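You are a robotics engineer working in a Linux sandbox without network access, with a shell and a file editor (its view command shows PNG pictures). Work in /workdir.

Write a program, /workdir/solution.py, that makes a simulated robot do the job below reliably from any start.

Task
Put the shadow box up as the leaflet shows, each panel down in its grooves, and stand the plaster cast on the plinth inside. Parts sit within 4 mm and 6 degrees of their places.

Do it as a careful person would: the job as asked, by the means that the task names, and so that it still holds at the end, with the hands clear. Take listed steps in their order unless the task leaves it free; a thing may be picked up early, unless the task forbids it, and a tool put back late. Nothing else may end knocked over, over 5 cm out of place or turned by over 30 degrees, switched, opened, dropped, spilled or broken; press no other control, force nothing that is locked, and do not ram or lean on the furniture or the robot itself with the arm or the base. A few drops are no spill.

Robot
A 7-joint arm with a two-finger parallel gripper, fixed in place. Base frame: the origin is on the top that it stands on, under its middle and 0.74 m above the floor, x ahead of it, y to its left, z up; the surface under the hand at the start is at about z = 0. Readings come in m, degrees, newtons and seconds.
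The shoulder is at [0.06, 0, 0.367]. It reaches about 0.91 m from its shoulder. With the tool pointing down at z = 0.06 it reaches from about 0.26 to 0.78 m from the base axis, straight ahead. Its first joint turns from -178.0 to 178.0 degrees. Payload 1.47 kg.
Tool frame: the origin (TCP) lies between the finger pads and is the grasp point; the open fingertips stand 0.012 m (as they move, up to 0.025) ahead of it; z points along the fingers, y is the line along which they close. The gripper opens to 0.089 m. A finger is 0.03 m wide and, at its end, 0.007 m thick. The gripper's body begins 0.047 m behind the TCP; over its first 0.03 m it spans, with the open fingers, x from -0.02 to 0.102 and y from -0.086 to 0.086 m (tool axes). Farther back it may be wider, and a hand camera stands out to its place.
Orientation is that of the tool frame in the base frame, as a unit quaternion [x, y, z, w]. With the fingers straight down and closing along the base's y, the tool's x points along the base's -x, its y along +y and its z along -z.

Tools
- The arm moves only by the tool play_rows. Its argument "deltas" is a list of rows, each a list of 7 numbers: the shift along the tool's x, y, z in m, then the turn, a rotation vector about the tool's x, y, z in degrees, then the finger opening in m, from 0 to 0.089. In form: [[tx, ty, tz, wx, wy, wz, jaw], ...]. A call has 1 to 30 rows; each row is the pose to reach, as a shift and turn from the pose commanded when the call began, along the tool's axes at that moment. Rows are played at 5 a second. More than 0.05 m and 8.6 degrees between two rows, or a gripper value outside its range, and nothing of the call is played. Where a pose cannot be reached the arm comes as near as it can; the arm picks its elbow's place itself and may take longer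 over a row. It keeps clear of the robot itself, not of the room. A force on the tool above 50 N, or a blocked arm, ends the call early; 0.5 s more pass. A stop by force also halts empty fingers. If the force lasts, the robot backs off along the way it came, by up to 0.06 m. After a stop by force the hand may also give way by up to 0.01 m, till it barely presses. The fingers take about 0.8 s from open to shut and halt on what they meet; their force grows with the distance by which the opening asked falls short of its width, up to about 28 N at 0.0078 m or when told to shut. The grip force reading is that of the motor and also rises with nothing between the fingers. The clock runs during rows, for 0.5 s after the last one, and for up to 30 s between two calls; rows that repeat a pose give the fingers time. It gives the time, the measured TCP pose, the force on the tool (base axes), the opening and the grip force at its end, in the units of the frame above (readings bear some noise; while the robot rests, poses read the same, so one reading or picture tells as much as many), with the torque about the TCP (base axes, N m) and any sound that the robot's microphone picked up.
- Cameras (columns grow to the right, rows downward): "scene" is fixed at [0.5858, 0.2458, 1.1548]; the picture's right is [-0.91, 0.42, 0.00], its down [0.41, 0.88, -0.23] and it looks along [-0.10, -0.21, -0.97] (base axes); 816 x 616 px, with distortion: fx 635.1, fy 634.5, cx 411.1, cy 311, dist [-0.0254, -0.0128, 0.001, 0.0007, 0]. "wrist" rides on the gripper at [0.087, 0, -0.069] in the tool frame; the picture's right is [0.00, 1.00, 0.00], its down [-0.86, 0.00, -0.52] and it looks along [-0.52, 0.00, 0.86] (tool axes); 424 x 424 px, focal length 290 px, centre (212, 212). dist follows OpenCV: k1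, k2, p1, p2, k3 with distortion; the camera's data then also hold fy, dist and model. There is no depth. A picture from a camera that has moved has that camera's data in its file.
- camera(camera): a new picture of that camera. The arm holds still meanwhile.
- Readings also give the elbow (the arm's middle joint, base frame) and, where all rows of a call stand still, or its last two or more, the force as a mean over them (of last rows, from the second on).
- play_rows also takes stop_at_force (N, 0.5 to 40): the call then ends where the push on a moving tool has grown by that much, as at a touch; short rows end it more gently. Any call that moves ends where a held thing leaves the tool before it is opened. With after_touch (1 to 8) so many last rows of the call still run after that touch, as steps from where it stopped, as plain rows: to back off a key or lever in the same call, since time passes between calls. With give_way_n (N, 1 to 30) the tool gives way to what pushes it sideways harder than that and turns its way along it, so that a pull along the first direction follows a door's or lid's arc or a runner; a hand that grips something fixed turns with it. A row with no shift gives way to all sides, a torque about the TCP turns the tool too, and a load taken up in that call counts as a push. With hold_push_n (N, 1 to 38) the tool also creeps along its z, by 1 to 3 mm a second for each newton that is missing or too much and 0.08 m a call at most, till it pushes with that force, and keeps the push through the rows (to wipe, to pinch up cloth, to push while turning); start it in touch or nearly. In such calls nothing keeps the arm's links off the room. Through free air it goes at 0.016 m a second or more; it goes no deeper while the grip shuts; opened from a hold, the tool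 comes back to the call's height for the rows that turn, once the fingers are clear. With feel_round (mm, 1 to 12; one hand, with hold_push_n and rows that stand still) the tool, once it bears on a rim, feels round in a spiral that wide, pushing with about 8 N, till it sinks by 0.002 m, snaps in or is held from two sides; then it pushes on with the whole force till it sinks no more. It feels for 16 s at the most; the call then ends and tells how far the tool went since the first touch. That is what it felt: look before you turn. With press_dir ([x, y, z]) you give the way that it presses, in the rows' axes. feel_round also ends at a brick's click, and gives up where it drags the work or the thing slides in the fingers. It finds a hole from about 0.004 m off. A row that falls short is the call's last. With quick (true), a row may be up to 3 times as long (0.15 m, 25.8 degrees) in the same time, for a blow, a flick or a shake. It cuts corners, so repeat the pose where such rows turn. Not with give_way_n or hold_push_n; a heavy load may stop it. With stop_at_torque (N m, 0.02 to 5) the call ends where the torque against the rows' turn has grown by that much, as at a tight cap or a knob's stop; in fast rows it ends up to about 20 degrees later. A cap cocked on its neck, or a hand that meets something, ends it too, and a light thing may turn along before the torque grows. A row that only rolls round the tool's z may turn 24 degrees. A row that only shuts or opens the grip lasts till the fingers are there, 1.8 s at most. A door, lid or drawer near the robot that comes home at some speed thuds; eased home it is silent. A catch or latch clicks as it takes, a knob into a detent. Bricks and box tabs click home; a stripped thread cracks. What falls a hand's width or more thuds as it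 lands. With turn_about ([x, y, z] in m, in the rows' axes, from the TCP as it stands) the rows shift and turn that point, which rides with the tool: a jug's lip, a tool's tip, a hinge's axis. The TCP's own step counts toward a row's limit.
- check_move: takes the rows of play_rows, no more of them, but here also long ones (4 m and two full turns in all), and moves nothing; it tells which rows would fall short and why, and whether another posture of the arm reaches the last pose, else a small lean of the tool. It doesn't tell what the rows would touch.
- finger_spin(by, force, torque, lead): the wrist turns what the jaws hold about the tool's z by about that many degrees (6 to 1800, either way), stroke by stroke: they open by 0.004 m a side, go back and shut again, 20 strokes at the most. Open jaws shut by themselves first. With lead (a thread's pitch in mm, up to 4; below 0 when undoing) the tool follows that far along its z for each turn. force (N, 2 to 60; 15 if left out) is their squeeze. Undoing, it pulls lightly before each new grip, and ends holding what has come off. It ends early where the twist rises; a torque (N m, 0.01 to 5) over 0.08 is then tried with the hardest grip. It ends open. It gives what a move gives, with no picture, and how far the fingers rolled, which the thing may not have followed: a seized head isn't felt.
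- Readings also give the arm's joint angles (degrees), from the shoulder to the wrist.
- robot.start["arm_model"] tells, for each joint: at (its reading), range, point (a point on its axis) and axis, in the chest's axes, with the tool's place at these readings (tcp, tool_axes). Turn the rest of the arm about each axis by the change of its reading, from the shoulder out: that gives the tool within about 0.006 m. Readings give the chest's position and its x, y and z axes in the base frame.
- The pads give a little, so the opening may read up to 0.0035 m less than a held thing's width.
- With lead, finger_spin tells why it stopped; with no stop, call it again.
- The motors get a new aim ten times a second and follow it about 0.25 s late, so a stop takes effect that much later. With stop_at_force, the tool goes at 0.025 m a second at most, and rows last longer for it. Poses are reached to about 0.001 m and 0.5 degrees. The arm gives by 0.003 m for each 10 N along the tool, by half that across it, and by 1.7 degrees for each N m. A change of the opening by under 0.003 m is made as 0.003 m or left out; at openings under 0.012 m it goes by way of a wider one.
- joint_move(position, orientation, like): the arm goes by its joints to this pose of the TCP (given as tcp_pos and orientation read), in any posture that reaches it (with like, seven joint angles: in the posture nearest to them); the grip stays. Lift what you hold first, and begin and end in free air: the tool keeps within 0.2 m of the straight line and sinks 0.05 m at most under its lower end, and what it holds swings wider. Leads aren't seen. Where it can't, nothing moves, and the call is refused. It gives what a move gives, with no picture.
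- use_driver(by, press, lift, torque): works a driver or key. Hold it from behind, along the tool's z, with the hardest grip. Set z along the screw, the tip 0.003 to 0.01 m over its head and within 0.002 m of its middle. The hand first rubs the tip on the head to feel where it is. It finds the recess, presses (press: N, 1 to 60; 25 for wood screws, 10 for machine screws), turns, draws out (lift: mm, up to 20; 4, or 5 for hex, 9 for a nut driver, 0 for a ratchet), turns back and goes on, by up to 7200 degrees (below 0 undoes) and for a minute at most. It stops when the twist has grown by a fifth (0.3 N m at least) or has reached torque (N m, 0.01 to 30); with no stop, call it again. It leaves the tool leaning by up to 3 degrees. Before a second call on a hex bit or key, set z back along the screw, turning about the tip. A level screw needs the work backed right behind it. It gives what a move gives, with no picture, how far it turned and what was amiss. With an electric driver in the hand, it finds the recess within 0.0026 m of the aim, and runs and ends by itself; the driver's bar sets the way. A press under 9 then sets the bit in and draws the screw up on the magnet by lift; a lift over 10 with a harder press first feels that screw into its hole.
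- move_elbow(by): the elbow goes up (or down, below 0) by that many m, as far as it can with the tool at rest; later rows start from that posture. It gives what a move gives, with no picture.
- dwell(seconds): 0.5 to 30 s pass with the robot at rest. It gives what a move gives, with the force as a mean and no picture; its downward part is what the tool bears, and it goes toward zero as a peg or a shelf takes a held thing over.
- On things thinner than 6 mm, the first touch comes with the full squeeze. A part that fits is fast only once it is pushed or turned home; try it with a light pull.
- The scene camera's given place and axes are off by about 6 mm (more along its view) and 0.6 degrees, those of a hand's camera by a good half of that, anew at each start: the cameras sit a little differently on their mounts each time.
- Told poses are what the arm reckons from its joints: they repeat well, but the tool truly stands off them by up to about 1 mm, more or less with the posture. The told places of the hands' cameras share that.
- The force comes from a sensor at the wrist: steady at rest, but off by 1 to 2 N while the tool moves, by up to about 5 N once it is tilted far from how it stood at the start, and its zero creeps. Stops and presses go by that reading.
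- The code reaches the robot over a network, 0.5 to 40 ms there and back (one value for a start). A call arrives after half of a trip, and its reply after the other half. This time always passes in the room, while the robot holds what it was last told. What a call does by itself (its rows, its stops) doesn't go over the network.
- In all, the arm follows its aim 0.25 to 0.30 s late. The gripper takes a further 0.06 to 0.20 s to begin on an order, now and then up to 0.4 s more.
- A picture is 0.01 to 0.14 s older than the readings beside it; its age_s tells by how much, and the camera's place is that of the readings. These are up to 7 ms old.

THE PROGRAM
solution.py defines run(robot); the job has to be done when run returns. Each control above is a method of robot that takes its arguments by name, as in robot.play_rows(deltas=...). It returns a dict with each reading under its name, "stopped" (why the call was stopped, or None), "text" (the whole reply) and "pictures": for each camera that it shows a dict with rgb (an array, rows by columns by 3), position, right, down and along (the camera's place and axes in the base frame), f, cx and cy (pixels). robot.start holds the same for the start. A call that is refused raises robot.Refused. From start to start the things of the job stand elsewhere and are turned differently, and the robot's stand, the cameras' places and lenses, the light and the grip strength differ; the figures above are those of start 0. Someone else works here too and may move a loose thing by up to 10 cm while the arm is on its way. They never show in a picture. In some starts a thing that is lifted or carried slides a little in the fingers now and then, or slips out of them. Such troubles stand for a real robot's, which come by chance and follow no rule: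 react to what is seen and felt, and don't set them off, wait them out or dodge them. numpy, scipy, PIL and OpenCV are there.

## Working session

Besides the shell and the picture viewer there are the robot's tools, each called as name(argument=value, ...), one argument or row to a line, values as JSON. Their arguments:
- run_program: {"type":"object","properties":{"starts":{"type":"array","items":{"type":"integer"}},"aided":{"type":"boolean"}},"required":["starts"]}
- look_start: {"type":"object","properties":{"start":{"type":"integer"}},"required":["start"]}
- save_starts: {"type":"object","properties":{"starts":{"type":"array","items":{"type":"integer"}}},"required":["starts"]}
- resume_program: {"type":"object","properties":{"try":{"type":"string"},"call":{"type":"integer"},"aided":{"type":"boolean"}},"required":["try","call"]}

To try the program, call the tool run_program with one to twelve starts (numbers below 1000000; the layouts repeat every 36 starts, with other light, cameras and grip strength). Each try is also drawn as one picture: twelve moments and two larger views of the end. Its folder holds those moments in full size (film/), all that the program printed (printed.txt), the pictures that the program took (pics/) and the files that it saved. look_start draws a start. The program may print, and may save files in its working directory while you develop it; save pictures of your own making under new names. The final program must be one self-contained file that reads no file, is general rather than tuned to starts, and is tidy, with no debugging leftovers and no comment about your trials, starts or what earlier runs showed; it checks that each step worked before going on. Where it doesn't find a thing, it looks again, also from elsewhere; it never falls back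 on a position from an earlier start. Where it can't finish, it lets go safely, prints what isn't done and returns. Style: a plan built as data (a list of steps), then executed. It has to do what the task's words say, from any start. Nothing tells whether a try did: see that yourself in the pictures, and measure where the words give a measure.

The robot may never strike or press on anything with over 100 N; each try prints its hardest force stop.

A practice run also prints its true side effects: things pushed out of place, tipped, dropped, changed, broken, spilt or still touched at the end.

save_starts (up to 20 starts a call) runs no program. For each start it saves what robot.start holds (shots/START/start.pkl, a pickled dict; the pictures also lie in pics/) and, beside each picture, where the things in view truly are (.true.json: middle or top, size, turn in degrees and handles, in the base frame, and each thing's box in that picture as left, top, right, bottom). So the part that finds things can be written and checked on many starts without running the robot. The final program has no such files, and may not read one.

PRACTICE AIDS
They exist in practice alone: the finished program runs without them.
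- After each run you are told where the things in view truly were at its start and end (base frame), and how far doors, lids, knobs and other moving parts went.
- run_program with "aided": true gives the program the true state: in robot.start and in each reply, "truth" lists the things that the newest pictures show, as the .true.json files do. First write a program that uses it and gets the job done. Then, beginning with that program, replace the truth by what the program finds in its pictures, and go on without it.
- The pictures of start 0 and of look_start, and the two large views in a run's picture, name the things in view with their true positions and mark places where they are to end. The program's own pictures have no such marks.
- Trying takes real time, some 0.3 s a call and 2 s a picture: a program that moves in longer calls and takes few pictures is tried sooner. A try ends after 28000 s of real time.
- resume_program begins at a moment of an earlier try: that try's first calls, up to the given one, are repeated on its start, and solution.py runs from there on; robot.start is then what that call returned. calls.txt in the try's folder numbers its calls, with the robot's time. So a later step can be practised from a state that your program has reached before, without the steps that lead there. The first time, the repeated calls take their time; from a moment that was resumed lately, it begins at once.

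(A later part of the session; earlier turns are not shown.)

```bash
cd /workdir; cat src/70_job.py
```

```text
# ---------------------------------------------------------------- the job

CLEAR_HEIGHT = 0.23
MOST_WEIGHT = 3.0
SWEEP = -54, 80
NUDGES = [(0, 0, 0), (0, 0, 0), (0, 0, 0.5), (0, 0, -0.5), (0, 0, 0), (0, 0, 0),
          (1.5, 0, 0), (-1.5, 0, 0), (0, 1.2, 0), (0, -1.2, 0), (3, 0, 0), (-3, 0, 0)]


class Job:
    def __init__(self, robot):
        self.arm, self.bench = Arm(robot), Bench()
        self.planner = Planner(self.arm, self.bench)
        self.grip = self.in_hand = self.origin = None

    @property
    def held(self):
        return self.grip and self.grip.part

    # ---- moving

    def check_hold(self):
        lost = "left the tool" in (self.arm.state["stopped"] or "")
        if self.held and (lost or self.arm.opening < 0.8 * self.grip.hold.width - 1.7 * MM):
            trace("LOST", self.arm.state["text"])
            name, self.held.pose, self.grip = self.held.kind.name, None, None
            raise Trouble(f"the {name} slipped out of the fingers")

    def went(self, stopped):
        self.check_hold()
        if stopped:
            raise Trouble(f"the arm was stopped: {stopped}")

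    def move(self, target, speed=0.2):
        self.went(self.arm.glide(target, speed))

    def touch(self, target, force, speed=0.025):
        """Goes towards a pose till something is met; tells whether it was."""
        stopped = self.arm.glide(target, speed, stop_at_force=force)
        self.check_hold()
        return bool(stopped)

    def headroom(self, tool):
        """The shift up that takes the hand and what it holds clear over all things."""
        points = np.r_[hand_shape(0.089).corners, [0.04 * UP], apply(self.in_hand, self.held.kind.skin) if self.held else np.zeros((0, 3))]
        return max(0, CLEAR_HEIGHT - apply(tool, points)[:, 2].min()) * UP

    def aloft(self, tool):
        """The pose over this one from which the arm may swing, drawn in or out as its reach demands."""
        rise, outward = self.headroom(tool), unit(tool[:3, 3] * [1, 1, 0])
        _, pull = min((self.arm.kinematics.plan(pose(rise + pull * outward) @ tool, tool)[0] + 25 * abs(pull), abs(pull), pull)
                      for pull in (0, -0.03, 0.03, -0.06, 0.06, -0.09, 0.1))[1:]
        return pose(rise + pull * outward) @ tool

    def unwind(self, end):
        for joints in self.arm.stages(end):
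            tool = self.arm.kinematics.forward(np.radians(joints))[0]
            with contextlib.suppress(Refusal):
                self.went(self.arm.reach(pose(self.headroom(tool)) @ tool, joints))

    def travel(self, target, *later):
        """Up, across by the joints and down to a pose, in a posture that also reaches the later poses."""
        arm = self.arm
        start, end = self.aloft(arm.aim), self.aloft(target)
        if start[2, 3] > arm.aim[2, 3] + 0.01:
            stopped = arm.glide(start, 0.2)
            self.went(stopped if arm.aim[2, 3] < start[2, 3] - 0.03 else None)
        joints = arm.kinematics.posture(end, target, *later)
        backward = max(map(arm.kinematics.backward, np.radians(np.linspace(arm.joints, joints, 7)[2:-2])))
        if abs(joints - arm.joints)[[2, 4]].max() > 100 or backward > ELBOW_ROOM + 0.008:
            trace("unwind", arm.joints, joints)
            self.unwind(joints)
        try:
            self.went(arm.reach(end, joints))
        except Refusal:
            trace("REFUSED", end)
            poses = arm.line(end, target, *later)
            if arm.can_follow(poses):
                self.went(arm.follow(poses))
            else:
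                self.unwind(joints)
                self.went(arm.reach(end, joints))
        if not np.allclose(end, target):
            self.move(target)

    def carry(self, target, *later):
        """Takes the held part to a pose by the straight way, or else by the joints."""
        poses = self.planner.route(self.arm.line(target, *later), self.held, self.in_hand)
        if self.arm.can_follow([*poses, *later]):
            stopped = self.arm.follow(poses)
            self.check_hold()
            if not stopped:
                return
            trace("SHORT", self.arm.state["text"])
        trace("JOINTS")
        self.travel(target, *later)

    # ---- looking

    def look(self):
        view = self.arm.look()
        if self.held:
            self.held.pose = view.tool @ self.in_hand
        return view

    def look_round(self, azimuths, radius, height):
        """Views straight down from an arc about the robot."""
        self.arm.jaw = 0.089
        here = heading(self.arm.tool[:3, 3])
        self.move(self.aloft(shift(z=0.04) @ self.arm.aim))
        views = []
        for azimuth in sorted(azimuths, reverse=here > np.mean(azimuths)):
            self.travel(turn("z", azimuth) @ hand_pose((radius, 0, height), 0, 35))
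            views.append(self.look())
        return views

    def survey(self):
        """Finds the floor, learns from it how the camera truly sits, and then finds the rest."""
        bench, views = self.bench, []
        for azimuths, radius, height in (((-25, 0, 25), 0.45, 0.54), ((-50, -15, 15, 50), 0.42, 0.48)):
            views += self.look_round(azimuths, radius, height)
            bench.grey = np.median(np.concatenate([tint(view.image)[:280:4, ::4].reshape(-1, 3) for view in views]), 0)
            bench.find(Finder(views, bench.grey, bench.solids()), bench.floor, spots_near(np.zeros(2), 0.8))
            if bench.floor.pose is not None:
                break
        else:
            raise Trouble("the stage floor isn't to be seen")
        place, close = bench.floor.middle, []
        for yaw, lean, height in ((130, 0, 0.27), (45, 15, 0.25), (-45, 15, 0.25), (-130, 0, 0.27)):
            self.went(self.arm.swing(hand_pose((*place[:2], height), heading(place) + yaw, lean)))
            close.append(self.look())
        bench.calibrate(views + close)
        views = self.look_round(heading(place) + np.linspace(*SWEEP, 6), 0.47, 0.54)
        bench.grey = np.median(np.concatenate([tint(view.image)[:280:4, ::4].reshape(-1, 3) for view in views]), 0)
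        bench.take_stock(views + close)
        if len(bench.boards) == 2:
            across = unit(np.cross(UP, bench.boards[0][0][:3, 3] - bench.boards[1][0][:3, 3]))
            self.arm.kinematics.rear = -np.sign(across @ place) * across[None]

    def search(self, kind):
        """Looks the table over again, first near the hand and then everywhere, till no part of this kind is missing."""
        bench, spot = self.bench, self.arm.tool[:3, 3]
        sweep = heading(bench.floor.middle) + np.array(SWEEP)
        azimuths = np.clip(heading(spot), *sweep + [20, -20]) + np.array([-20, 0, 20])
        bench.review(self.look_round(azimuths, np.clip(np.hypot(*spot[:2]) - 0.03, 0.44, 0.6), 0.46), spots_near(spot, 0.3))
        for count, radius, height in ((7, 0.44, 0.5), (8, 0.56, 0.45)):
            if any(part.kind is kind and part.pose is None for part in bench.parts):
                bench.review(self.look_round(np.linspace(*sweep, count), radius, height), spots_near(bench.floor.middle, 0.7))

    def measure(self, view, z_leeway):
        """Finds where the held part sits in the fingers; it may have slid. Tells whether it was made out well."""
        part = self.held
        result = fit([view], [part.solid], spread((2, 0.7, z_leeway), (0.5, 1.5, 0.5)), axes=view.tool)
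        trace("held", result, inv(view.tool) @ result.move @ view.tool)
        sagged = shift(z=-0.014) @ view.tool @ inv(self.grip.hold.on_part)
        starts = slides(view, part.kind.shape, sagged, spread((26, 0.6, 26), (0.4, 8 if part.kind is CAST else 4, 0.5)))
        ways = [fit([view], [(part.kind.shape, start)], spread((2, 0.7, 3), (0.5, 1.5, 0.5)), axes=view.tool) for start in (part.pose, *starts)]
        doubt = max(3, 0.15 * max(result.score, ways[0].score))
        before = result
        result = max((result, *ways), key=lambda way: way.score - doubt * (apart(way.pose, result.pose, 5, 4) > 1))
        trace("slid", result, inv(view.tool) @ result.pose @ inv(self.in_hand), round(result.score), round(before.score), [round(way.score) for way in ways])
        part.pose, self.in_hand = result.pose, inv(view.tool) @ result.pose
        return result.share > 0.5

    def sight(self, view, step):
        """Where the floor stands as this view shows it, judged by all that is built on it."""
        bench = self.bench
        built = [bench.floor, *bench.built()]
        solids, others = [thing.solid for thing in built], bench.solids(*built)
        result = fit([view], solids, spread((1.5, 1.5, 0.05), (0.02, 0.02, 0.4)), others)
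        trace("built", result, inv(bench.floor.pose) @ result.pose)
        if result.share < 0.5:
            wider = fit([view], solids, spread((8, 8, 0.05), (0.02, 0.02, 3)), others)
            trace("WIDER", wider, inv(bench.floor.pose) @ wider.pose)
            result = wider if wider.share > result.share + 0.15 else result
        floor = result.pose if result.sought > 100 or view.tool[2, 2] < -0.9 else bench.floor.pose
        if result.sought > 80 and result.share > 0.5 and apart(floor, bench.floor.pose, 2.5, 1) > 1:
            trace("FLOOR MOVED")
            bench.move_floor(floor)
        if step.kind is CAST:
            plinth = next(part for part in built if part.kind is PLINTH)
            found = fit([view], [(PLINTH.shape, floor @ plinth.step.place)], spread((0.6, 0.6, 0.01), (0.01, 0.01, 0.01)),
                        bench.solids(plinth), axes=floor, wide=False)
            trace("plinth", found, untwist(inv(floor) @ found.move @ floor)[:2] / MM)
            return found.move @ floor if found.sought > 20 else floor
        return floor

    # ---- taking parts

    def refine(self, part, view, leeway, ways=(np.eye(4),)):
        """Fits a loose part to all its views, with a new one; if it isn't there, it counts as missing."""
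        part.views = part.views + [view]
        result = self.bench.identify(part, part.views, leeway, ways)
        trace("pick", result, inv(part.pose) @ result.pose)
        if result.share < (0.5 if part.kind in (*POSTS, RAIL) and len(part.views) == 1 else 0.35):
            part.pose = None
            raise Trouble(f"the {part.kind.name} isn't where it was")
        part.pose = result.pose

    def confirm(self, part, view, tolerance=0.006):
        """Checks with a new view that a part still lies where it was just seen."""
        axes = upright(part.middle, heading(part.pose[:3, 0]))
        result = fit([view], [part.solid], spread((5, 5, 0.3), (0.3, 0.3, 1.5)), self.bench.solids(part), axes)
        trace("still", result, inv(part.pose) @ result.pose)
        if result.sought > 30 and (result.share < 0.3 or np.linalg.norm(apply(result.move, part.middle) - part.middle) > tolerance):
            part.pose = None
            self.move(approach(self.arm.aim, 0.05))
            raise Trouble(f"the {part.kind.name} has been moved")

    def candidates(self, step):
        """The loose parts that would do for a step; one that has gone astray comes first, as it may be in the way."""
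        parts = [part for part in self.bench.parts if part.kind is step.kind and not part.step and part.pose is not None]
        return [part for part in parts if part.astray] or parts

    def close_in(self, step):
        """Brings the hand over a part for a step and has a close look; gives the grip, if there is any."""
        grip = self.planner.choose(step, self.candidates(step))
        for _ in range(4):
            if grip is None:
                break
            self.arm.jaw = min(0.089, grip.opening + 0.02)
            over = approach(grip.tool(), 0.11)
            self.planner.failed.append(grip.tool())
            self.travel(over, grip.tool())
            part, before, view = grip.part, grip.part.pose, self.look()
            self.confirm(part, view, 0.02)
            self.refine(part, view, spread((5, 5, 2), (2, 2, 5)), part.kind.twins[:4 if tilt(part.pose) < 40 else 1])
            self.planner.failed.pop()
            cost, grip = self.planner.rate(part, grip.hold, self.bench.obstacles(part))
            if apart(before, part.pose, 15, 15) > 1 or not np.isfinite(cost):
                grip = self.planner.choose(step, self.candidates(step))
            if grip and grip.part is part and apart(over, approach(grip.tool(), 0.11), 30, 20) < 1:
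                self.move(approach(grip.tool(), 0.11))
                return grip
        return None

    def pick(self, grip):
        """Takes a part after a second, closer look and lifts it a little."""
        arm, part, hold = self.arm, grip.part, grip.hold
        arm.jaw = grip.opening
        self.went(arm.follow([approach(grip.tool(), 0.065), approach(grip.tool(), hold.clear)]))
        view = self.look()
        self.confirm(part, view)
        self.refine(part, view, spread((2, 2, 2), (1, 1, 1)))
        tool, part.views = grip.tool(), []
        self.planner.failed.append(tool)
        self.move(approach(tool, hold.clear))
        tare = arm.state["force"][2]
        if self.touch(tool, 7) and np.linalg.norm(arm.tool[:3, 3] - tool[:3, 3]) > 4 * MM:
            trace("met", untwist(inv(arm.tool) @ tool)[:3] / MM, arm.state["force"])
            part.pose = None
            self.withdraw(grip.opening)
            raise Trouble(f"the fingers met something on their way to the {part.kind.name}")
        if part.kind in (RAIL, ROOF):
            self.confirm(part, self.look())
        arm.set_jaw(0)
        trace("grip", arm.opening, arm.state["force"])
        if not hold.width - 3.5 * MM < arm.opening < hold.span + 3.5 * MM or arm.opening < 2 * MM:
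            self.withdraw(grip.opening)
            part.pose = None
            raise Trouble(f"the fingers missed the {part.kind.name}")
        part.astray = True
        slip = untwist(inv(arm.tool) @ squared(part) @ hold.way_in) * [1, 0, 1, 0, 1, 0]
        self.grip, self.in_hand, self.origin = grip, twist(slip) @ inv(hold.on_part), squared(part)
        if hold.span > hold.width:
            self.move(part.pose @ hold.raised, 0.05)
        self.move(shift(z=0.03) @ arm.aim, 0.04)
        trace("lift", arm.opening, tare - arm.state["force"][2])
        if arm.opening > hold.width + 3.5 * MM or tare - arm.state["force"][2] > MOST_WEIGHT:
            self.touch(shift(z=-0.03) @ arm.aim, 5)
            part.pose = None
            self.withdraw(grip.opening)
            raise Trouble(f"something else came up with the {part.kind.name}")
        self.planner.failed.pop()

    def drag(self, part):
        """Draws a part out of a tight spot with the fingertips on top of it."""
        arm, (tool, way) = self.arm, self.planner.clearing(part)
        trace("drag", tool, way / MM)
        arm.jaw = 0
        self.travel(approach(tool, 0.1), tool)
        view, before = self.look(), part.middle
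        self.confirm(part, view, 0.02)
        self.refine(part, view, spread((4, 4, 2), (2, 2, 4)))
        tool = pose((part.middle - before) * [1, 1, 0]) @ tool
        self.move(approach(shift(z=0.01) @ tool, 0.065))
        self.touch(shift(z=0.01) @ tool, 5)
        if self.touch(shift(z=-0.01) @ tool, 4, 0.015):
            arm.glide(pose(way) @ arm.aim, 0.025, hold_push_n=4, press_dir=(-arm.aim[2, :3]).tolist())
        part.pose, part.views = pose((arm.tool[:3, 3] - tool[:3, 3]) * [1, 1, 0]) @ part.pose, []
        self.move(shift(z=0.01) @ arm.aim)
        self.move(approach(arm.aim, 0.1))
        self.refine(part, self.look(), spread((6, 6, 2), (2, 2, 8)))

    # ---- putting parts down

    def withdraw(self, opening):
        """Opens the jaws and draws the hand back."""
        self.grip, start = None, self.arm.aim
        self.arm.set_jaw(opening)
        stopped = self.arm.follow([start @ shift(z=-0.015 * i) for i in range(1, 5)] + [approach(start, 0.09)])
        self.went(stopped if np.linalg.norm(self.arm.tool[:3, 3] - start[:3, 3]) < 0.055 else None)

    def set_down(self, tool):
        """Carries the held part to where the tool has this pose and lowers it till it rests."""
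        self.carry(shift(z=0.06) @ tool, tool)
        self.touch(shift(z=-0.02) @ tool, 5)
        self.held.pose = self.arm.tool @ self.in_hand
        trace("set down", untwist(inv(self.arm.tool) @ tool)[:3] / MM)

    def put_back(self):
        """Returns a post to where it was taken from, if the hand has room there; any other part is set down on a free place."""
        part, opening, place, tool = self.held, self.grip.opening, self.origin, inv(self.in_hand)
        if part.kind not in POSTS or not np.isfinite(self.planner.awkwardness(place @ tool, opening, self.bench.obstacles(part))):
            lying = [turn(axis, 90 * side) for axis in "xy" for side in (1, -1) if part.kind in POSTS]
            stance = min([*lying, np.eye(4)], key=lambda stance: (stance @ tool)[2, 2])
            place = self.planner.berth(part, settled(part.kind, stance), opening, [[tool]])
        self.set_down(place @ tool)
        self.withdraw(opening)

    def shift_grip(self, stance, hold):
        """Stands the held panel on the table and moves the opened jaws along it to another hold."""
        arm, part, gap = self.arm, self.held, 6 * MM
        place = self.planner.berth(part, settled(part.kind, stance), 0.016, [[inv(self.in_hand)], [hold.on_part]])
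        self.set_down(place @ inv(self.in_hand))
        self.grip, part.pose = None, place
        arm.set_jaw(hold.width + 2 * gap)
        tool, top = place @ hold.on_part, apply(place, part.kind.skin)[:, 2].max()
        yaw = heading(tool[:3, 1]) + 90
        self.move(hand_pose((*arm.aim[:2, 3], top - 0.02), yaw), 0.04)
        self.move(hand_pose(tool[:3, 3], yaw), 0.06)
        self.move(tool, 0.04)
        arm.set_jaw(0)
        self.grip, self.in_hand = Grip(part, hold, part.kind.gap), inv(hold.on_part)
        trace("shifted", arm.opening)
        self.move(shift(z=0.03) @ arm.aim, 0.04)

    def regrip_panel(self):
        """Brings the jaws to the usual hold on a panel's top edge, by way of a corner if they are on a side."""
        tool, end = inv(self.in_hand), self.held.kind.skin[:, 0].max()
        side, facing = np.sign(tool[0, 3]), -np.sign(tool[1, 1])
        if tool[2, 2] > -0.45 or tool[2, 3] < -0.04:
            corner = hand_pose((side * (end - 0.02), 0, -0.02), 90 - 90 * facing, -45 * side * facing)
            self.shift_grip(turn("y", -90 * side), Hold(corner, 4, 0, direct=False))
        self.shift_grip(np.eye(4), next(hold for hold in self.held.kind.holds if hold.on_part[1, 1] * facing < 0))

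    def lay_aside(self, step):
        """Lays the held part down where it can be taken with a hold that brings it into its place."""
        part, opening = self.held, self.grip.opening
        stance = settled(part.kind, hand_pose((0, 0, 0), 0) @ inv(self.grip.hold.on_part))
        later = [hold.on_part for hold in part.kind.holds if hold.direct and (stance @ hold.on_part)[2, 2] < -0.6
                 and apply(stance @ hold.on_part, hand_shape(opening).corners)[:, 2].min() > MM
                 and np.isfinite(self.planner.goal(step, part, inv(hold.on_part), opening)[0])]
        place = self.planner.berth(part, stance, opening, [[self.grip.hold.on_part], later[:3] or [self.grip.hold.on_part]])
        self.set_down(place @ inv(self.in_hand))
        self.withdraw(opening)

    def lower(self, goal):
        """Lowers the held part towards its place till it bears on something; gives how far it then stands above it."""
        arm, kind = self.arm, self.held.kind
        home, foot = goal @ inv(self.in_hand), [0, 0, kind.skin[:, 2].min()]

        def height():
            trace("down", (apply(arm.tool @ self.in_hand, foot) - apply(goal, foot)) / MM, arm.state["force"], bool(arm.state["stopped"]))
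            return apply(arm.tool @ self.in_hand, foot)[2] - apply(goal, foot)[2]

        self.move(shift(z=kind.entry + 0.025) @ home, 0.08)
        if self.touch(shift(z=kind.entry + 0.006) @ home, 5):
            return height()
        tare = arm.state["force"][2]
        if self.touch(shift(z=max(-0.002, kind.entry - 0.008)) @ home, 4, 0.01):
            return height()
        if kind.entry > 0.012 and arm.state["force"][2] - tare > 1.5:
            trace("CAUGHT", arm.state["force"][2] - tare)
            return kind.entry
        self.touch(shift(z=-0.008) @ home, 6)
        return height()

    def seat(self, step):
        """Brings the held part into its place by sight and touch, lets go and checks how it sits."""
        kind, arm, bench, part = step.kind, self.arm, self.bench, self.held
        z_leeway, place, planned = 0.5 if kind is CAST else 2, None, inv(self.grip.hold.on_part)
        for attempt, (along, across, yaw) in enumerate(NUDGES):
            go = self.carry if place is None else lambda target, _: self.move(target, 0.08)
            if place is None:
                cost, place = self.planner.goal(step, part, planned, self.grip.opening)
                if attempt and not np.isfinite(cost):
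                    raise Trouble(f"the {kind.name} has slid too far in the fingers")
            aside = pose(-0.04 * unit(place[:3, 3] * [1, 1, 0])) if kind in PANELS else np.eye(4)
            go(shift(z=kind.entry + 0.038) @ bench.floor.pose @ aside @ place @ inv(self.in_hand), bench.floor.pose @ place @ inv(self.in_hand))
            view = self.look()
            well_seen = self.measure(view, z_leeway)
            if kind in PANELS:
                slide = untwist(self.in_hand @ self.grip.hold.on_part)
                if (abs(slide) > spread((20, 5, 7), (3, 5, 3))).any() or not well_seen or attempt == 4:
                    trace("SLID", well_seen, self.in_hand @ self.grip.hold.on_part)
                    foot = (self.in_hand - inv(self.grip.hold.on_part))[0] @ [0, 0, -PANEL_HEIGHT * MM, 1]
                    self.in_hand = shift(x=np.clip(foot, -0.025, 0.025) * well_seen) @ inv(self.grip.hold.on_part)
                    self.regrip_panel()
                    place, planned = None, self.in_hand
                    continue
            elif apart(planned, self.in_hand, 12, 5) > 1:
                trace("REPLAN", inv(planned) @ self.in_hand)
                place, planned = None, self.in_hand
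                continue
            goal = self.sight(view, step) @ place
            axes = upright(goal[:3, 3], heading((goal @ inv(self.in_hand))[:3, 1]) + 90)
            proud = self.lower(axes @ upright((along * MM, across * MM, 0), yaw) @ inv(axes) @ goal)
            if proud < 0.4 * kind.entry + 0.5 * MM:
                part.pose = goal
                self.withdraw(self.grip.opening)
                if proud > 2 * MM and kind not in (PLINTH, CAST) and arm.tool[2, 2] < -0.99:
                    self.press_home(part, proud)
                return self.check(part)
            z_leeway = 2
            if abs(proud - kind.entry) < 0.008 and kind is not CAST and arm.tool[2, 2] < -0.9:
                self.in_hand = inv(arm.tool) @ shift(z=kind.entry + 0.3 * MM - proud) @ arm.tool @ self.in_hand
                z_leeway = 0.1
            self.move(shift(z=max(0.02, kind.entry + 0.03 - proud)) @ arm.aim, 0.05)
        raise Trouble(f"the {kind.name} doesn't go into its place")

    def press_home(self, part, proud):
        """Presses a part that stopped short down with a fingertip, and feels whether it is home then."""
        arm = self.arm
        top = apply(part.pose, [0, 0, part.kind.skin[:, 2].max()])
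        tool = pose(top, arm.aim[:3, :3]) @ shift(y=3 * MM, z=-fingertip(0))
        self.move(shift(z=proud + 0.025) @ pose((*arm.aim[:2, 3], tool[2, 3]), tool[:3, :3]))
        arm.set_jaw(0)
        self.move(shift(z=proud + 0.01) @ tool)
        self.touch(shift(z=-0.008) @ tool, 10)
        proud = arm.tool[2, 3] - tool[2, 3]
        trace("press", proud / MM)
        self.move(shift(z=0.025) @ arm.aim)
        arm.jaw = 0.05
        self.move(shift(z=0.04) @ arm.aim)
        if proud > 2.5 * MM:
            part.pose = shift(z=proud) @ part.pose
            raise Trouble(f"the {part.kind.name} sticks above its place")

    def check(self, part):
        """Notes whether a part that has just been put in is seen to sit in its place; a post's grooves show only from above."""
        self.refine(part, self.look(), spread((1, 1, 1), (0.5, 0.5, 1)), part.kind.twins[:4 if part.kind in POSTS else 1])
        if part.kind not in POSTS or self.arm.tool[2, 2] < -0.8:
            self.bench.judge(part)

    # ---- the plan

    def tackle(self, step):
        """Does the next thing that a step needs."""
        if self.held and self.held.kind in PANELS:
            self.regrip_panel()
        elif self.held:
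            return self.put_back()
        elif any(part.kind is step.kind and part.pose is None for part in self.bench.parts):
            return self.search(step.kind)
        else:
            grip = self.close_in(step)
            if grip is None:
                return self.drag(self.candidates(step)[0])
            if self.bench.judge(grip.part):
                return None
            self.pick(grip)
            if not grip.hold.direct:
                if step.kind not in PANELS:
                    return self.lay_aside(step)
                self.regrip_panel()
        self.seat(step)

    def work(self):
        """Carries out the plan; a step that didn't work out is tried again."""
        tries = dict.fromkeys(PLAN, 0)
        while self.bench.undone():
            step = self.bench.undone()[0]
            tries[step] += 1
            if tries[step] > 12:
                raise Trouble(f"the {step.name} couldn't be fitted")
            print("==", step.name)
            try:
                self.tackle(step)
            except Trouble as trouble:
                print(f"{step.name}: {trouble}")

    def stand_clear(self):
        """Puts back what is still held and raises the hand."""
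        try:
            if self.held:
                self.put_back()
            self.move(self.aloft(shift(z=0.04) @ self.arm.aim))
        except Trouble as trouble:
            print(f"while letting go: {trouble}")


def run(robot):
    job = Job(robot)
    try:
        job.survey()
        job.work()
    except Trouble as trouble:
        print(f"stopped: {trouble}")
    job.stand_clear()
    for step in job.bench.undone():
        print(f"not done: {step.name}")
```

```bash
cd /workdir; cat src/30_views.py src/35_finder.py
```

```text
# ---------------------------------------------------------------- pictures and edge fitting

MOUNT = pose((0.0866, 0, -0.0694), [[0, -0.85599, -0.51699], [1, 0, 0], [0, -0.51699, 0.85599]])
GAMMA = 2.2


class View:
    """A picture of the wrist camera. mount_error is shared by all views and found by calibration."""

    def __init__(self, picture, opening, mount_error):
        axes = Rotation.from_matrix(np.c_[picture["right"], picture["down"], picture["along"]]).as_matrix()
        self.told = pose(picture["position"], axes)
        self.tool = self.told @ inv(MOUNT)
        self.mount_error = mount_error
        self.opening = opening
        self.focal = picture["f"]
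        self.centre = np.array([picture["cx"], picture["cy"]]) - 0.5
        self.image = cv2.GaussianBlur(np.asarray(picture["rgb"], np.float32), (0, 0), 0.6)
        self.light = cv2.GaussianBlur((np.asarray(picture["rgb"], np.float32) / 255) ** GAMMA, (0, 0), 0.6)
        self.size = np.array(self.image.shape[1::-1])
        self.hand = hand_shape(round(opening, 3))

    @property
    def camera(self):
        return self.told @ self.mount_error

    def project(self, points):
        local = apply(inv(self.camera), points)
        return self.focal * local[..., :2] / np.maximum(local[..., 2:], 1e-4) + self.centre

    def in_frame(self, pixels, margin=3):
        return ((pixels > margin) & (pixels < self.size - 1 - margin)).all(-1)

    def hidden(self, points, solids, grow):
        eye = self.camera[:3, 3]
        hidden = np.zeros(len(points), bool)
        for shape, frame in solids:
            back = inv(frame)
            hidden |= shape.hides(apply(back, eye), apply(back, points), grow)
        return hidden


def sample(image, pixels, outside=0):
    pixels = pixels.astype(np.float32)
    return cv2.remap(image, pixels[..., 0], pixels[..., 1], cv2.INTER_LINEAR, borderValue=(outside,) * 4)


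class Edges:
    """The edges of a shape that one view should show, and the picture's own edges across each of them."""

    STEP = 0.5

    def __init__(self, view, shape, frame, others, reach):
        self.view = view
        eye = apply(inv(frame), view.camera[:3, 3])
        local, tangents, ids = shape.edges(eye)
        points = apply(frame, local)
        pixels = view.project(points)
        along = view.project(points + 0.1 * MM * tangents @ frame[:3, :3].T) - pixels
        keep = view.in_frame(pixels) & ~shape.hides(eye, local)
        keep &= np.linalg.norm(along, axis=1) > 0.01
        outermost = shape.sheet and self._outermost(pixels, view.in_frame(pixels, -1500))
        keep[keep] = self._lone(pixels[keep], unit(along[keep]), ids[keep]) | (outermost[keep] if shape.sheet else False)
        keep[keep] = ~view.hidden(points[keep], others, 1.0 * MM)
        keep[keep] = ~view.hidden(points[keep], [(finger_shape(view.opening), view.tool)], 0.0)
        self.points, self.pixels = points[keep], pixels[keep]
        along = unit(along[keep])
        self.normals = along[:, ::-1] * [1, -1]
        self.offsets = np.arange(-reach, reach + self.STEP / 2, self.STEP)
        if not keep.any():
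            self.weights, self.strength, self.peaks = np.zeros(0), *np.zeros((2, 0, len(self.offsets)))
            return
        crowd = cKDTree(self.pixels).query_ball_point(self.pixels, 2.0, return_length=True)
        self.weights = 1.0 / crowd
        across = self.pixels[:, None] + self.offsets[:, None] * self.normals[:, None]
        light = np.mean([sample(view.light, np.clip(across + k * along[:, None], 0, view.size - 1)) for k in (-1, 0, 1)], 0)
        slope = np.linalg.norm(gaussian_filter1d(light, 1.2, axis=1, order=1, mode="nearest"), axis=2) / self.STEP
        left, right = np.roll(slope, 1, 1), np.roll(slope, -1, 1)
        is_peak = (slope > left) & (slope >= right)
        is_peak[:, [0, -1]] = False
        contrast = slope * 255 / GAMMA * (light.mean(2) + 1e-3) ** (1 / GAMMA - 1)
        self.strength = np.where(is_peak & (contrast > 1.2), contrast ** 2 / (contrast ** 2 + 3.0 ** 2), 0)
        self.peaks = self.offsets + self.STEP * (left - right) / (2 * np.minimum(left - 2 * slope + right, -1e-9))

    @staticmethod
    def _lone(pixels, along, ids):
        """Edges that run close beside another blur into it and can't be measured."""
        lone = np.ones(len(pixels), bool)
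        if len(pixels):
            i, j = cKDTree(pixels).query_pairs(4.5, output_type="ndarray").T
            gap = abs(((pixels[i] - pixels[j]) * along[i][:, ::-1] * [1, -1]).sum(1))
            close = (ids[i] != ids[j]) & (abs((along[i] * along[j]).sum(1)) > 0.9) & (gap > 0.7) & (gap < 2.8)
            lone[i[close]] = lone[j[close]] = False
        return lone

    @staticmethod
    def _outermost(pixels, valid):
        if valid.sum() < 4:
            return valid
        sides = ConvexHull(pixels[valid], qhull_options="QJ").equations
        return (pixels @ sides[:, :2].T + sides[:, 2]).max(1) > -0.5

    def linearise(self, move, axes):
        """Where the edges lie across their lines after a move, and how that changes with the pose and the mount."""
        camera = self.view.camera
        points = apply(move, self.points)
        seen = apply(inv(camera), points)
        offset = ((self.view.project(points) - self.pixels) * self.normals).sum(1)
        slope = np.c_[self.normals, -(self.normals * seen[:, :2]).sum(1) / seen[:, 2]] * self.view.focal / seen[:, 2:]
        in_axes = slope @ camera[:3, :3].T @ axes[:3, :3]
        return offset, np.c_[in_axes, np.cross(apply(inv(axes), points), in_axes), -slope, -np.cross(seen, slope)]

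    def match(self, offset, width):
        """The picture's edge nearest to each of the shape's, and how much it counts."""
        merit = self.strength * np.exp(-0.5 * np.minimum((self.peaks - offset[:, None]) / width, 9) ** 2)
        rows, best = np.arange(len(merit)), merit.argmax(1)
        return np.where(merit[rows, best] > 0, self.peaks[rows, best], offset), merit[rows, best]

    def merit_table(self, width):
        kernel = np.exp(-0.5 * ((self.offsets[:, None] - self.offsets) / width) ** 2).astype(np.float32)
        table = (self.strength.astype(np.float32)[:, :, None] * kernel).max(1)
        table[:, [0, -1]] = 0
        return table * self.weights[:, None]


def finger_shape(opening):
    """What the fingers hide from the wrist camera, with a margin on all but the pads' faces."""
    half, tip = opening / MM / 2, fingertip(opening) / MM
    fingers = Shape()
    for side in (1, -1):
        fingers.box((-18, 18), (side * (half - 1), side * (half + 10)), (tip - 45, tip + 2))
        fingers.box((-18, 18), (side * half, side * (half + 16)), (tip - 60, tip - 7))
        fingers.box((-18, 18), (side * half, side * (half + 30)), (tip - 70, tip - 40))
    return fingers


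class Fit:
    """The outcome of a fit: the move that it asks, the first solid's new pose, and how much edge was sought and met."""

    def __init__(self, move, frame, sought, met):
        self.move, self.pose = twist(untwist(move)), twist(untwist(move @ frame))
        self.sought, self.share, self.score = sought, met / max(sought, 1e-9), met - 0.4 * sought


def find_edges(views, solids, move, others, reach):
    moved = [(shape, move @ frame) for shape, frame in solids]
    return [Edges(view, *solid, [*others, *moved[:i], *moved[i + 1:]], reach)
            for view in views for i, solid in enumerate(moved)]


def search(views, solids, leeway, others, axes):
    """The move within leeway with which most of the solids' edges meet edges of the pictures."""
    still = np.eye(4)
    slopes = np.concatenate([edges.linearise(still, axes)[1][:, :6] for edges in find_edges(views, solids, still, others, 1)])
    if len(slopes) < 8:
        return still
    reach = float(np.clip(np.round(2.5 * np.percentile(np.linalg.norm(slopes * leeway, axis=1), 80)), 4, 40))
    found = find_edges(views, solids, still, others, reach)
    stride = slice(None, None, max(1, len(slopes) // 350))
    slopes = slopes[stride].astype(np.float32)
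    random = np.random.default_rng(0)
    steps = random.normal(size=(5000, 6)) * leeway
    steps[0] = 0
    for width in np.geomspace(max(reach / 8, 1.0), 0.8, 5):
        table = np.concatenate([edges.merit_table(width) for edges in found])[stride]
        columns = np.rint((steps.astype(np.float32) @ slopes.T + reach) / Edges.STEP).astype(np.int32)
        merit = table[np.arange(len(table)), np.clip(columns, 0, table.shape[1] - 1)].sum(1)
        merit -= 0.005 * merit.max() * ((steps / leeway) ** 2).sum(1)
        best = steps[np.argsort(-merit)[:40]]
        jitter = np.linalg.inv(slopes.T @ slopes / len(slopes) * (2.5 / width) ** 2 + np.diag(9 / leeway ** 2))
        steps = np.r_[best, np.repeat(best, 40, 0) + random.normal(size=(1600, 6)) @ np.linalg.cholesky(jitter).T]
    return axes @ twist(best[0]) @ inv(axes)


def fit(views, solids, leeway, others=(), axes=None, mount_leeway=None, widths=(1.5, 0.9, 0.6), wide=True):
    """Moves solids, (shape, pose) pairs, as one onto the edges in the views.

    leeway is given along axes (else the first solid's own); others are solids that may hide them."""
    axes = solids[0][1] if axes is None else axes
    move = search(views, solids, leeway, others, axes) if wide else np.eye(4)
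    priors = leeway if mount_leeway is None else np.r_[leeway, mount_leeway]
    sought = met = 0.0
    for width in widths:
        found, since = find_edges(views, solids, move, others, max(4.0, round(3 * width))), inv(move)
        weights = np.concatenate([edges.weights for edges in found])
        if len(weights) < 8:
            break
        found = [edges for edges in found if len(edges.weights)]
        for _ in range(4):
            offsets, slopes = zip(*(edges.linearise(move @ since, axes) for edges in found))
            peaks, merits = zip(*(edges.match(offset, width) for edges, offset in zip(found, offsets)))
            misses, merit = np.concatenate(peaks) - np.concatenate(offsets), np.concatenate(merits)
            slopes = np.concatenate(slopes)[:, :len(priors)]
            weighted = slopes * (weights * merit / max(0.7, 0.3 * width ** 2) ** 2)[:, None]
            so_far = np.r_[untwist(inv(axes) @ move @ axes), untwist(views[0].mount_error)][:len(priors)]
            step = np.linalg.solve(weighted.T @ slopes + np.diag(priors ** -2.0), weighted.T @ misses - so_far / priors ** 2)
            move = axes @ twist(step) @ inv(axes) @ move
            if mount_leeway is not None:
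                views[0].mount_error[:] = views[0].mount_error @ twist(step[6:])
        sought, met = weights.sum(), (weights * merit).sum()
    return Fit(move, solids[0][1], sought, met)


def gradient(image, blur):
    """The slopes across and down a picture, in the colour that changes most."""
    smooth = cv2.GaussianBlur(image, (0, 0), blur)
    slopes = np.stack([cv2.Sobel(smooth, cv2.CV_32F, *order, scale=1 / 8) for order in ((1, 0), (0, 1))])
    return np.take_along_axis(slopes, (slopes ** 2).sum(0).argmax(2)[None, ..., None], 3)[..., 0]


def edge_distances(view):
    """For each of eight directions, how far each half pixel lies from a sharp edge that runs that way."""
    image = cv2.resize(view.image, None, fx=2, fy=2, interpolation=cv2.INTER_CUBIC)
    across, down = gradient(image, 1.2)
    edges = cv2.Canny(np.int16(200 * across), np.int16(200 * down), 100, 150, L2gradient=True) > 0
    edges &= np.hypot(across, down) > np.hypot(*gradient(image, 5)) + 0.4
    angle = np.arctan2(across, -down)
    return np.array([cv2.distanceTransform(np.uint8(~edges | (abs(np.sin(angle - k * np.pi / 8)) > 0.36)), cv2.DIST_L2, 3) / 2
                     for k in range(8)])


def slides(view, shape, frame, leeway):
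    """The likeliest poses of a held solid, which may have slid far between the pads."""
    distances, fingers = edge_distances(view), Scan(view, 0).depth
    eye, in_hand = apply(inv(frame), view.camera[:3, 3]), inv(view.tool) @ frame
    points, tangents, _ = shape.edges(eye)
    shown = ~shape.hides(eye, points)
    points, runs = apply(in_hand, points[shown]), 0.1 * MM * tangents[shown] @ in_hand[:3, :3].T
    pixels = view.project(apply(view.tool, points))
    spaced = np.unique(np.rint(pixels / 3), axis=0, return_index=True)[1]
    spaced = spaced[::len(spaced) // 300 + 1]
    runs /= np.linalg.norm(view.project(apply(view.tool, points + runs)) - pixels, axis=1, keepdims=True) + 0.02
    points, runs = points[spaced].T.astype(np.float32), runs[spaced].T.astype(np.float32)
    camera, limit = inv(view.camera) @ view.tool, 2 * view.size[0] - 3
    random = np.random.default_rng(0)
    steps = random.normal(size=(16000, 6)) * leeway
    steps[:, [0, 2]] = random.uniform(-1, 1, (len(steps), 2)) * leeway[[0, 2]]
    for width, keep in ((4, 300), (3, 150), (2, 80), (1.3, 50), (1, 30), (0.8, 30)):
        axes = (camera[:3, :3] @ Rotation.from_rotvec(steps[:, 3:]).as_matrix()).astype(np.float32)
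        seen, moved = axes @ points + apply(camera, steps[:, :3]).astype(np.float32)[..., None], axes @ runs
        depth = np.maximum(seen[:, 2], 0.01)
        rays = seen[:, :2].swapaxes(0, 1) / depth
        across, down = view.focal * (moved[:, :2].swapaxes(0, 1) - rays * moved[:, 2]) / depth
        x, y = np.clip(2 * (view.focal * rays + np.float32(view.centre)[:, None, None]) + 1, 0, limit).astype(np.int32)
        visible = (np.minimum(x, y) > 0) & (np.maximum(x, y) < limit) & (depth < fingers[y // 6, x // 6])
        way = np.rint(np.arctan2(down, across) * (8 / np.pi)).astype(np.int32) % 8
        gains = np.exp(-0.5 * (distances[way, y, x] / width) ** 2) - 0.4
        best = steps[np.argsort(-(visible * gains * np.hypot(across, down)).sum(1))[:4000]]
        cells = np.rint(best[:, [0, 2]] / 0.008).astype(int) @ [100, 1]
        rank = np.tril(cells[:, None] == cells, -1).sum(1)
        leaders, best = best[rank == 0], best[rank < keep // 8][:keep]
        jitter = np.minimum(leeway, spread((0.5, 0.15, 0.7), (0.1, 0.35, 0.15)) * width)
        steps = np.repeat(best, 3000 // keep, 0)
        steps = np.r_[best, steps + random.normal(size=steps.shape) * jitter]
        steps = steps[(abs(steps) < leeway)[:, [0, 2]].all(1)]
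    return [view.tool @ twist(step) @ in_hand for step in leaders[:6]]


# ---------------------------------------------------------------- finding things

DIRECTIONS = 16


def tint(image):
    """Redness, blueness and lightness of each pixel."""
    red, green, blue = np.log(cv2.GaussianBlur(image, (0, 0), 0.7) + 6).transpose(2, 0, 1)
    return np.dstack([red - green, blue - green, (red + green + blue) / 3])


class Scan:
    """A view made ready for searching: its colours, its edges by direction and the depth of what is known."""

    def __init__(self, view, grey):
        self.view, self.tint = view, tint(view.image) - grey
        across, down = gradient(view.image, 0.7)
        steep, angle = (across ** 2 + down ** 2) ** 2, np.arctan2(down, across)
        self.contrast = [steep / (steep + 3.5 ** 4) * np.cos(angle - np.float32(2 * np.pi * k / DIRECTIONS)) ** 8
                         for k in range(DIRECTIONS // 2)]
        columns, rows = np.meshgrid(*(np.arange(1, size, 3) for size in view.size))
        self.rays = np.dstack([(np.dstack([columns, rows]) - view.centre) / view.focal, np.ones(rows.shape)])
        self.depth, self.owner = np.full(rows.shape, np.inf, np.float32), np.full(rows.shape, None)
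        self.cover(STAND.shape, np.eye(4), 6 * MM)
        self.cover(finger_shape(view.opening), view.tool, 2 * MM)
        self.cover(view.hand, view.tool, 0.0)

    def cover(self, shape, frame, grow=1.5 * MM):
        camera = inv(frame) @ self.view.camera
        depth = shape.entry(camera[:3, 3], self.rays.reshape(-1, 3) @ camera[:3, :3].T, grow)
        depth = np.where(depth > 0, depth, np.inf).reshape(self.depth.shape)
        self.owner[depth < self.depth] = shape
        self.depth = np.minimum(self.depth, depth)

    def prepare(self, kind):
        """Marks the edges that have the kind's colour on their inner side, but for those of known look-alikes."""
        low, high = kind.colour.T.astype(np.float32)
        beyond = np.maximum(low - self.tint, self.tint - high) / np.float32([0.04, 0.04, 0.2])
        known = np.any([self.owner == other.shape for other in (kind, LEAFLET, STAND)], 0)
        self.colour = np.clip(1 - beyond.max(2), 0, 1) * cv2.resize(np.float32(~known), tuple(self.view.size))
        self.outlines = []
        for k in range(DIRECTIONS):
            way = np.array([np.cos(2 * np.pi * k / DIRECTIONS), np.sin(2 * np.pi * k / DIRECTIONS)])
            inner = [cv2.warpAffine(self.colour, np.c_[np.eye(2), way * reach], tuple(self.view.size)) for reach in (1, 3)]
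            self.outlines.append(self.contrast[k % (DIRECTIONS // 2)] * np.maximum(*inner))

    def widen(self, metres, distance):
        """Lets edges count from about this far off."""
        radius = int(np.clip(round(metres * self.view.focal / distance), 1, 10))
        disc = cv2.getStructuringElement(cv2.MORPH_ELLIPSE, (2 * radius + 1,) * 2)
        self.maps = np.array([cv2.GaussianBlur(cv2.dilate(outline, disc), (0, 0), radius / 2) for outline in self.outlines])

    def pixels(self, points):
        """Row and column of points given in the camera's frame, and whether nothing known hides them."""
        pixels = self.view.focal * points[:, :2] / np.maximum(points[:, 2:], 0.01) + (self.view.centre + 0.5).astype(np.float32)
        columns, rows = np.clip(pixels, 0, self.view.size - 2).astype(np.int32).T
        inside = (columns > 0) & (rows > 0) & (columns < self.view.size[0] - 2) & (rows < self.view.size[1] - 2)
        return rows, columns, inside & (points[:, 2] < self.depth[rows // 3, columns // 3])

    def coloured(self, points):
        """1 where points have the colour looked for, -1 where they haven't, 0 where they are hidden."""
        rows, columns, seen = self.pixels(apply(inv(self.view.camera), points))
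        return seen * (2 * cv2.dilate(self.colour, np.ones((5, 5)))[rows, columns] - 1)

    def merit(self, kind, frames):
        """For each pose, the share of the kind's outline that is seen, less a part of that which is missing."""
        middles, runs, firsts, seconds = kind.creases
        seen = (inv(self.view.camera) @ frames).astype(np.float32)
        axes, places = seen[:, :3, :3], seen[:, :3, 3]
        eyes = -np.einsum("nji,nj->ni", axes, places)
        facing = eyes @ firsts.T > (middles * firsts).sum(1)
        which, piece = np.nonzero(facing != (eyes @ seconds.T > (middles * seconds).sum(1)))
        points, runs = ((axes.reshape(-1, 3) @ local.T).reshape(len(axes), 3, -1)[which, :, piece] for local in (middles, runs))
        points += places[which]
        outward = np.cross(points, runs)[:, :2] * np.where(facing[which, piece], 1, -1).astype(np.float32)[:, None]
        lengths = np.hypot(*outward.T) / np.maximum(points[:, 2], 0.01) ** 2
        direction = np.rint(np.arctan2(outward[:, 1], outward[:, 0]) * (DIRECTIONS / 2 / np.pi)).astype(np.int32) % DIRECTIONS
        rows, columns, visible = self.pixels(points)
        gains = lengths * visible * (self.maps[direction, rows, columns] - 0.25)
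        return np.bincount(which, gains, len(frames)) / (np.bincount(which, lengths, len(frames)) + 1e-9)


class Finder:
    """Searches a set of views for things, taking account of what the known ones hide."""

    def __init__(self, views, grey, solids):
        self.views, self.scans, self.solids = views, [Scan(view, grey) for view in views], []
        self.random = np.random.default_rng(0)
        for solid in solids:
            self.add(solid)

    def add(self, solid):
        self.solids.append(solid)
        for scan in self.scans:
            scan.cover(*solid)

    def merits(self, kind, frames, blur):
        total = np.zeros(len(frames))
        middles = frames[:, :3] @ np.r_[kind.middle, 1]
        for scan in self.scans:
            near = np.nonzero(scan.view.in_frame(scan.view.project(middles), -60))[0]
            if len(near):
                scan.widen(blur, np.median(np.linalg.norm(middles[near] - scan.view.camera[:3, 3], axis=1)))
                for chunk in np.array_split(near, len(near) // 8000 + 1):
                    total[chunk] += np.maximum(scan.merit(kind, frames[chunk]), -0.1)
        return total

    def guesses(self, kind, rests, spots):
        """Poses at the spots where the thing's middle would have its colour."""
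        found = []
        for lying, yaws in rests:
            places = np.c_[spots, np.full(len(spots), apply(lying, kind.middle)[2])]
            votes = np.array([scan.coloured(places) for scan in self.scans])
            places = spots[np.maximum(votes, 0).sum(0) + 0.4 * np.minimum(votes, 0).sum(0) > 0.3]
            for yaw in range(0, yaws, 9):
                frames = np.repeat([turn("z", yaw) @ lying], len(places), 0)
                frames[:, :2, 3] += places
                found.append(frames)
        return np.concatenate(found)

    def jitter(self, kind, frames, count, leeway):
        steps = self.random.normal(size=(len(frames) * count, 6)) * leeway
        steps[::count] = 0
        frames = np.repeat(frames, count, 0)
        middles = frames[:, :3] @ np.r_[kind.middle, 1]
        frames[:, :3, :3] = Rotation.from_rotvec(steps[:, 3:]).as_matrix() @ frames[:, :3, :3]
        frames[:, :3, 3] = middles + steps[:, :3] - frames[:, :3, :3] @ kind.middle
        return frames

    def free(self, kind, frames):
        """Which poses keep the thing out of the table and out of the known things."""
        points = (frames[:, None, :3] @ np.c_[kind.core, np.ones(len(kind.core))][..., None])[..., 0]
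        inside = points[..., 2] < -2 * MM
        for shape, frame in self.solids:
            inside |= shape.distance(apply(inv(frame), points.reshape(-1, 3))).reshape(inside.shape) < 1.5 * MM
        return inside.mean(1) < 0.2

    def locate(self, kind, rests, spots, slack=0.6):
        """The likeliest pose of a thing of this kind, and its merit; slack widens the heights and tilts tried."""
        for scan in self.scans:
            scan.prepare(kind)
        frames = self.guesses(kind, rests, spots)
        leeway = spread((4, 4, 1.5 * slack), (1.5 * slack, 1.5 * slack, 4))
        for blur, keep, count, scale in ((7, 800, 16, 1), (4, 100, 60, 0.7), (2.5, 30, 100, 0.4), (1.5, 12, 100, 0.2), (1.5, 4, 1, 0)):
            merits = self.merits(kind, frames, blur * MM)
            best = np.argsort(-merits)[:3000]
            best = best[self.free(kind, frames[best])]
            if not len(best):
                return None, 0.0
            cells = np.rint(frames[best, :2] @ np.r_[kind.middle, 1] / 0.02).astype(int) @ [1000, 1]
            best = best[np.tril(cells[:, None] == cells, -1).sum(1) < keep // 4][:keep]
            frames = self.jitter(kind, frames[best], count, leeway * scale)
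        return frames[0], merits[best[0]]


def spots_near(centre, radius):
    """A grid of places on the table, within the arm's reach."""
    ticks = np.arange(-radius, radius, 0.01)
    spots = np.stack(np.meshgrid(ticks, ticks), -1).reshape(-1, 2)
    spots = spots[np.hypot(*spots.T) < radius] + centre[:2]
    return spots[np.hypot(*spots.T) < 0.92]
```

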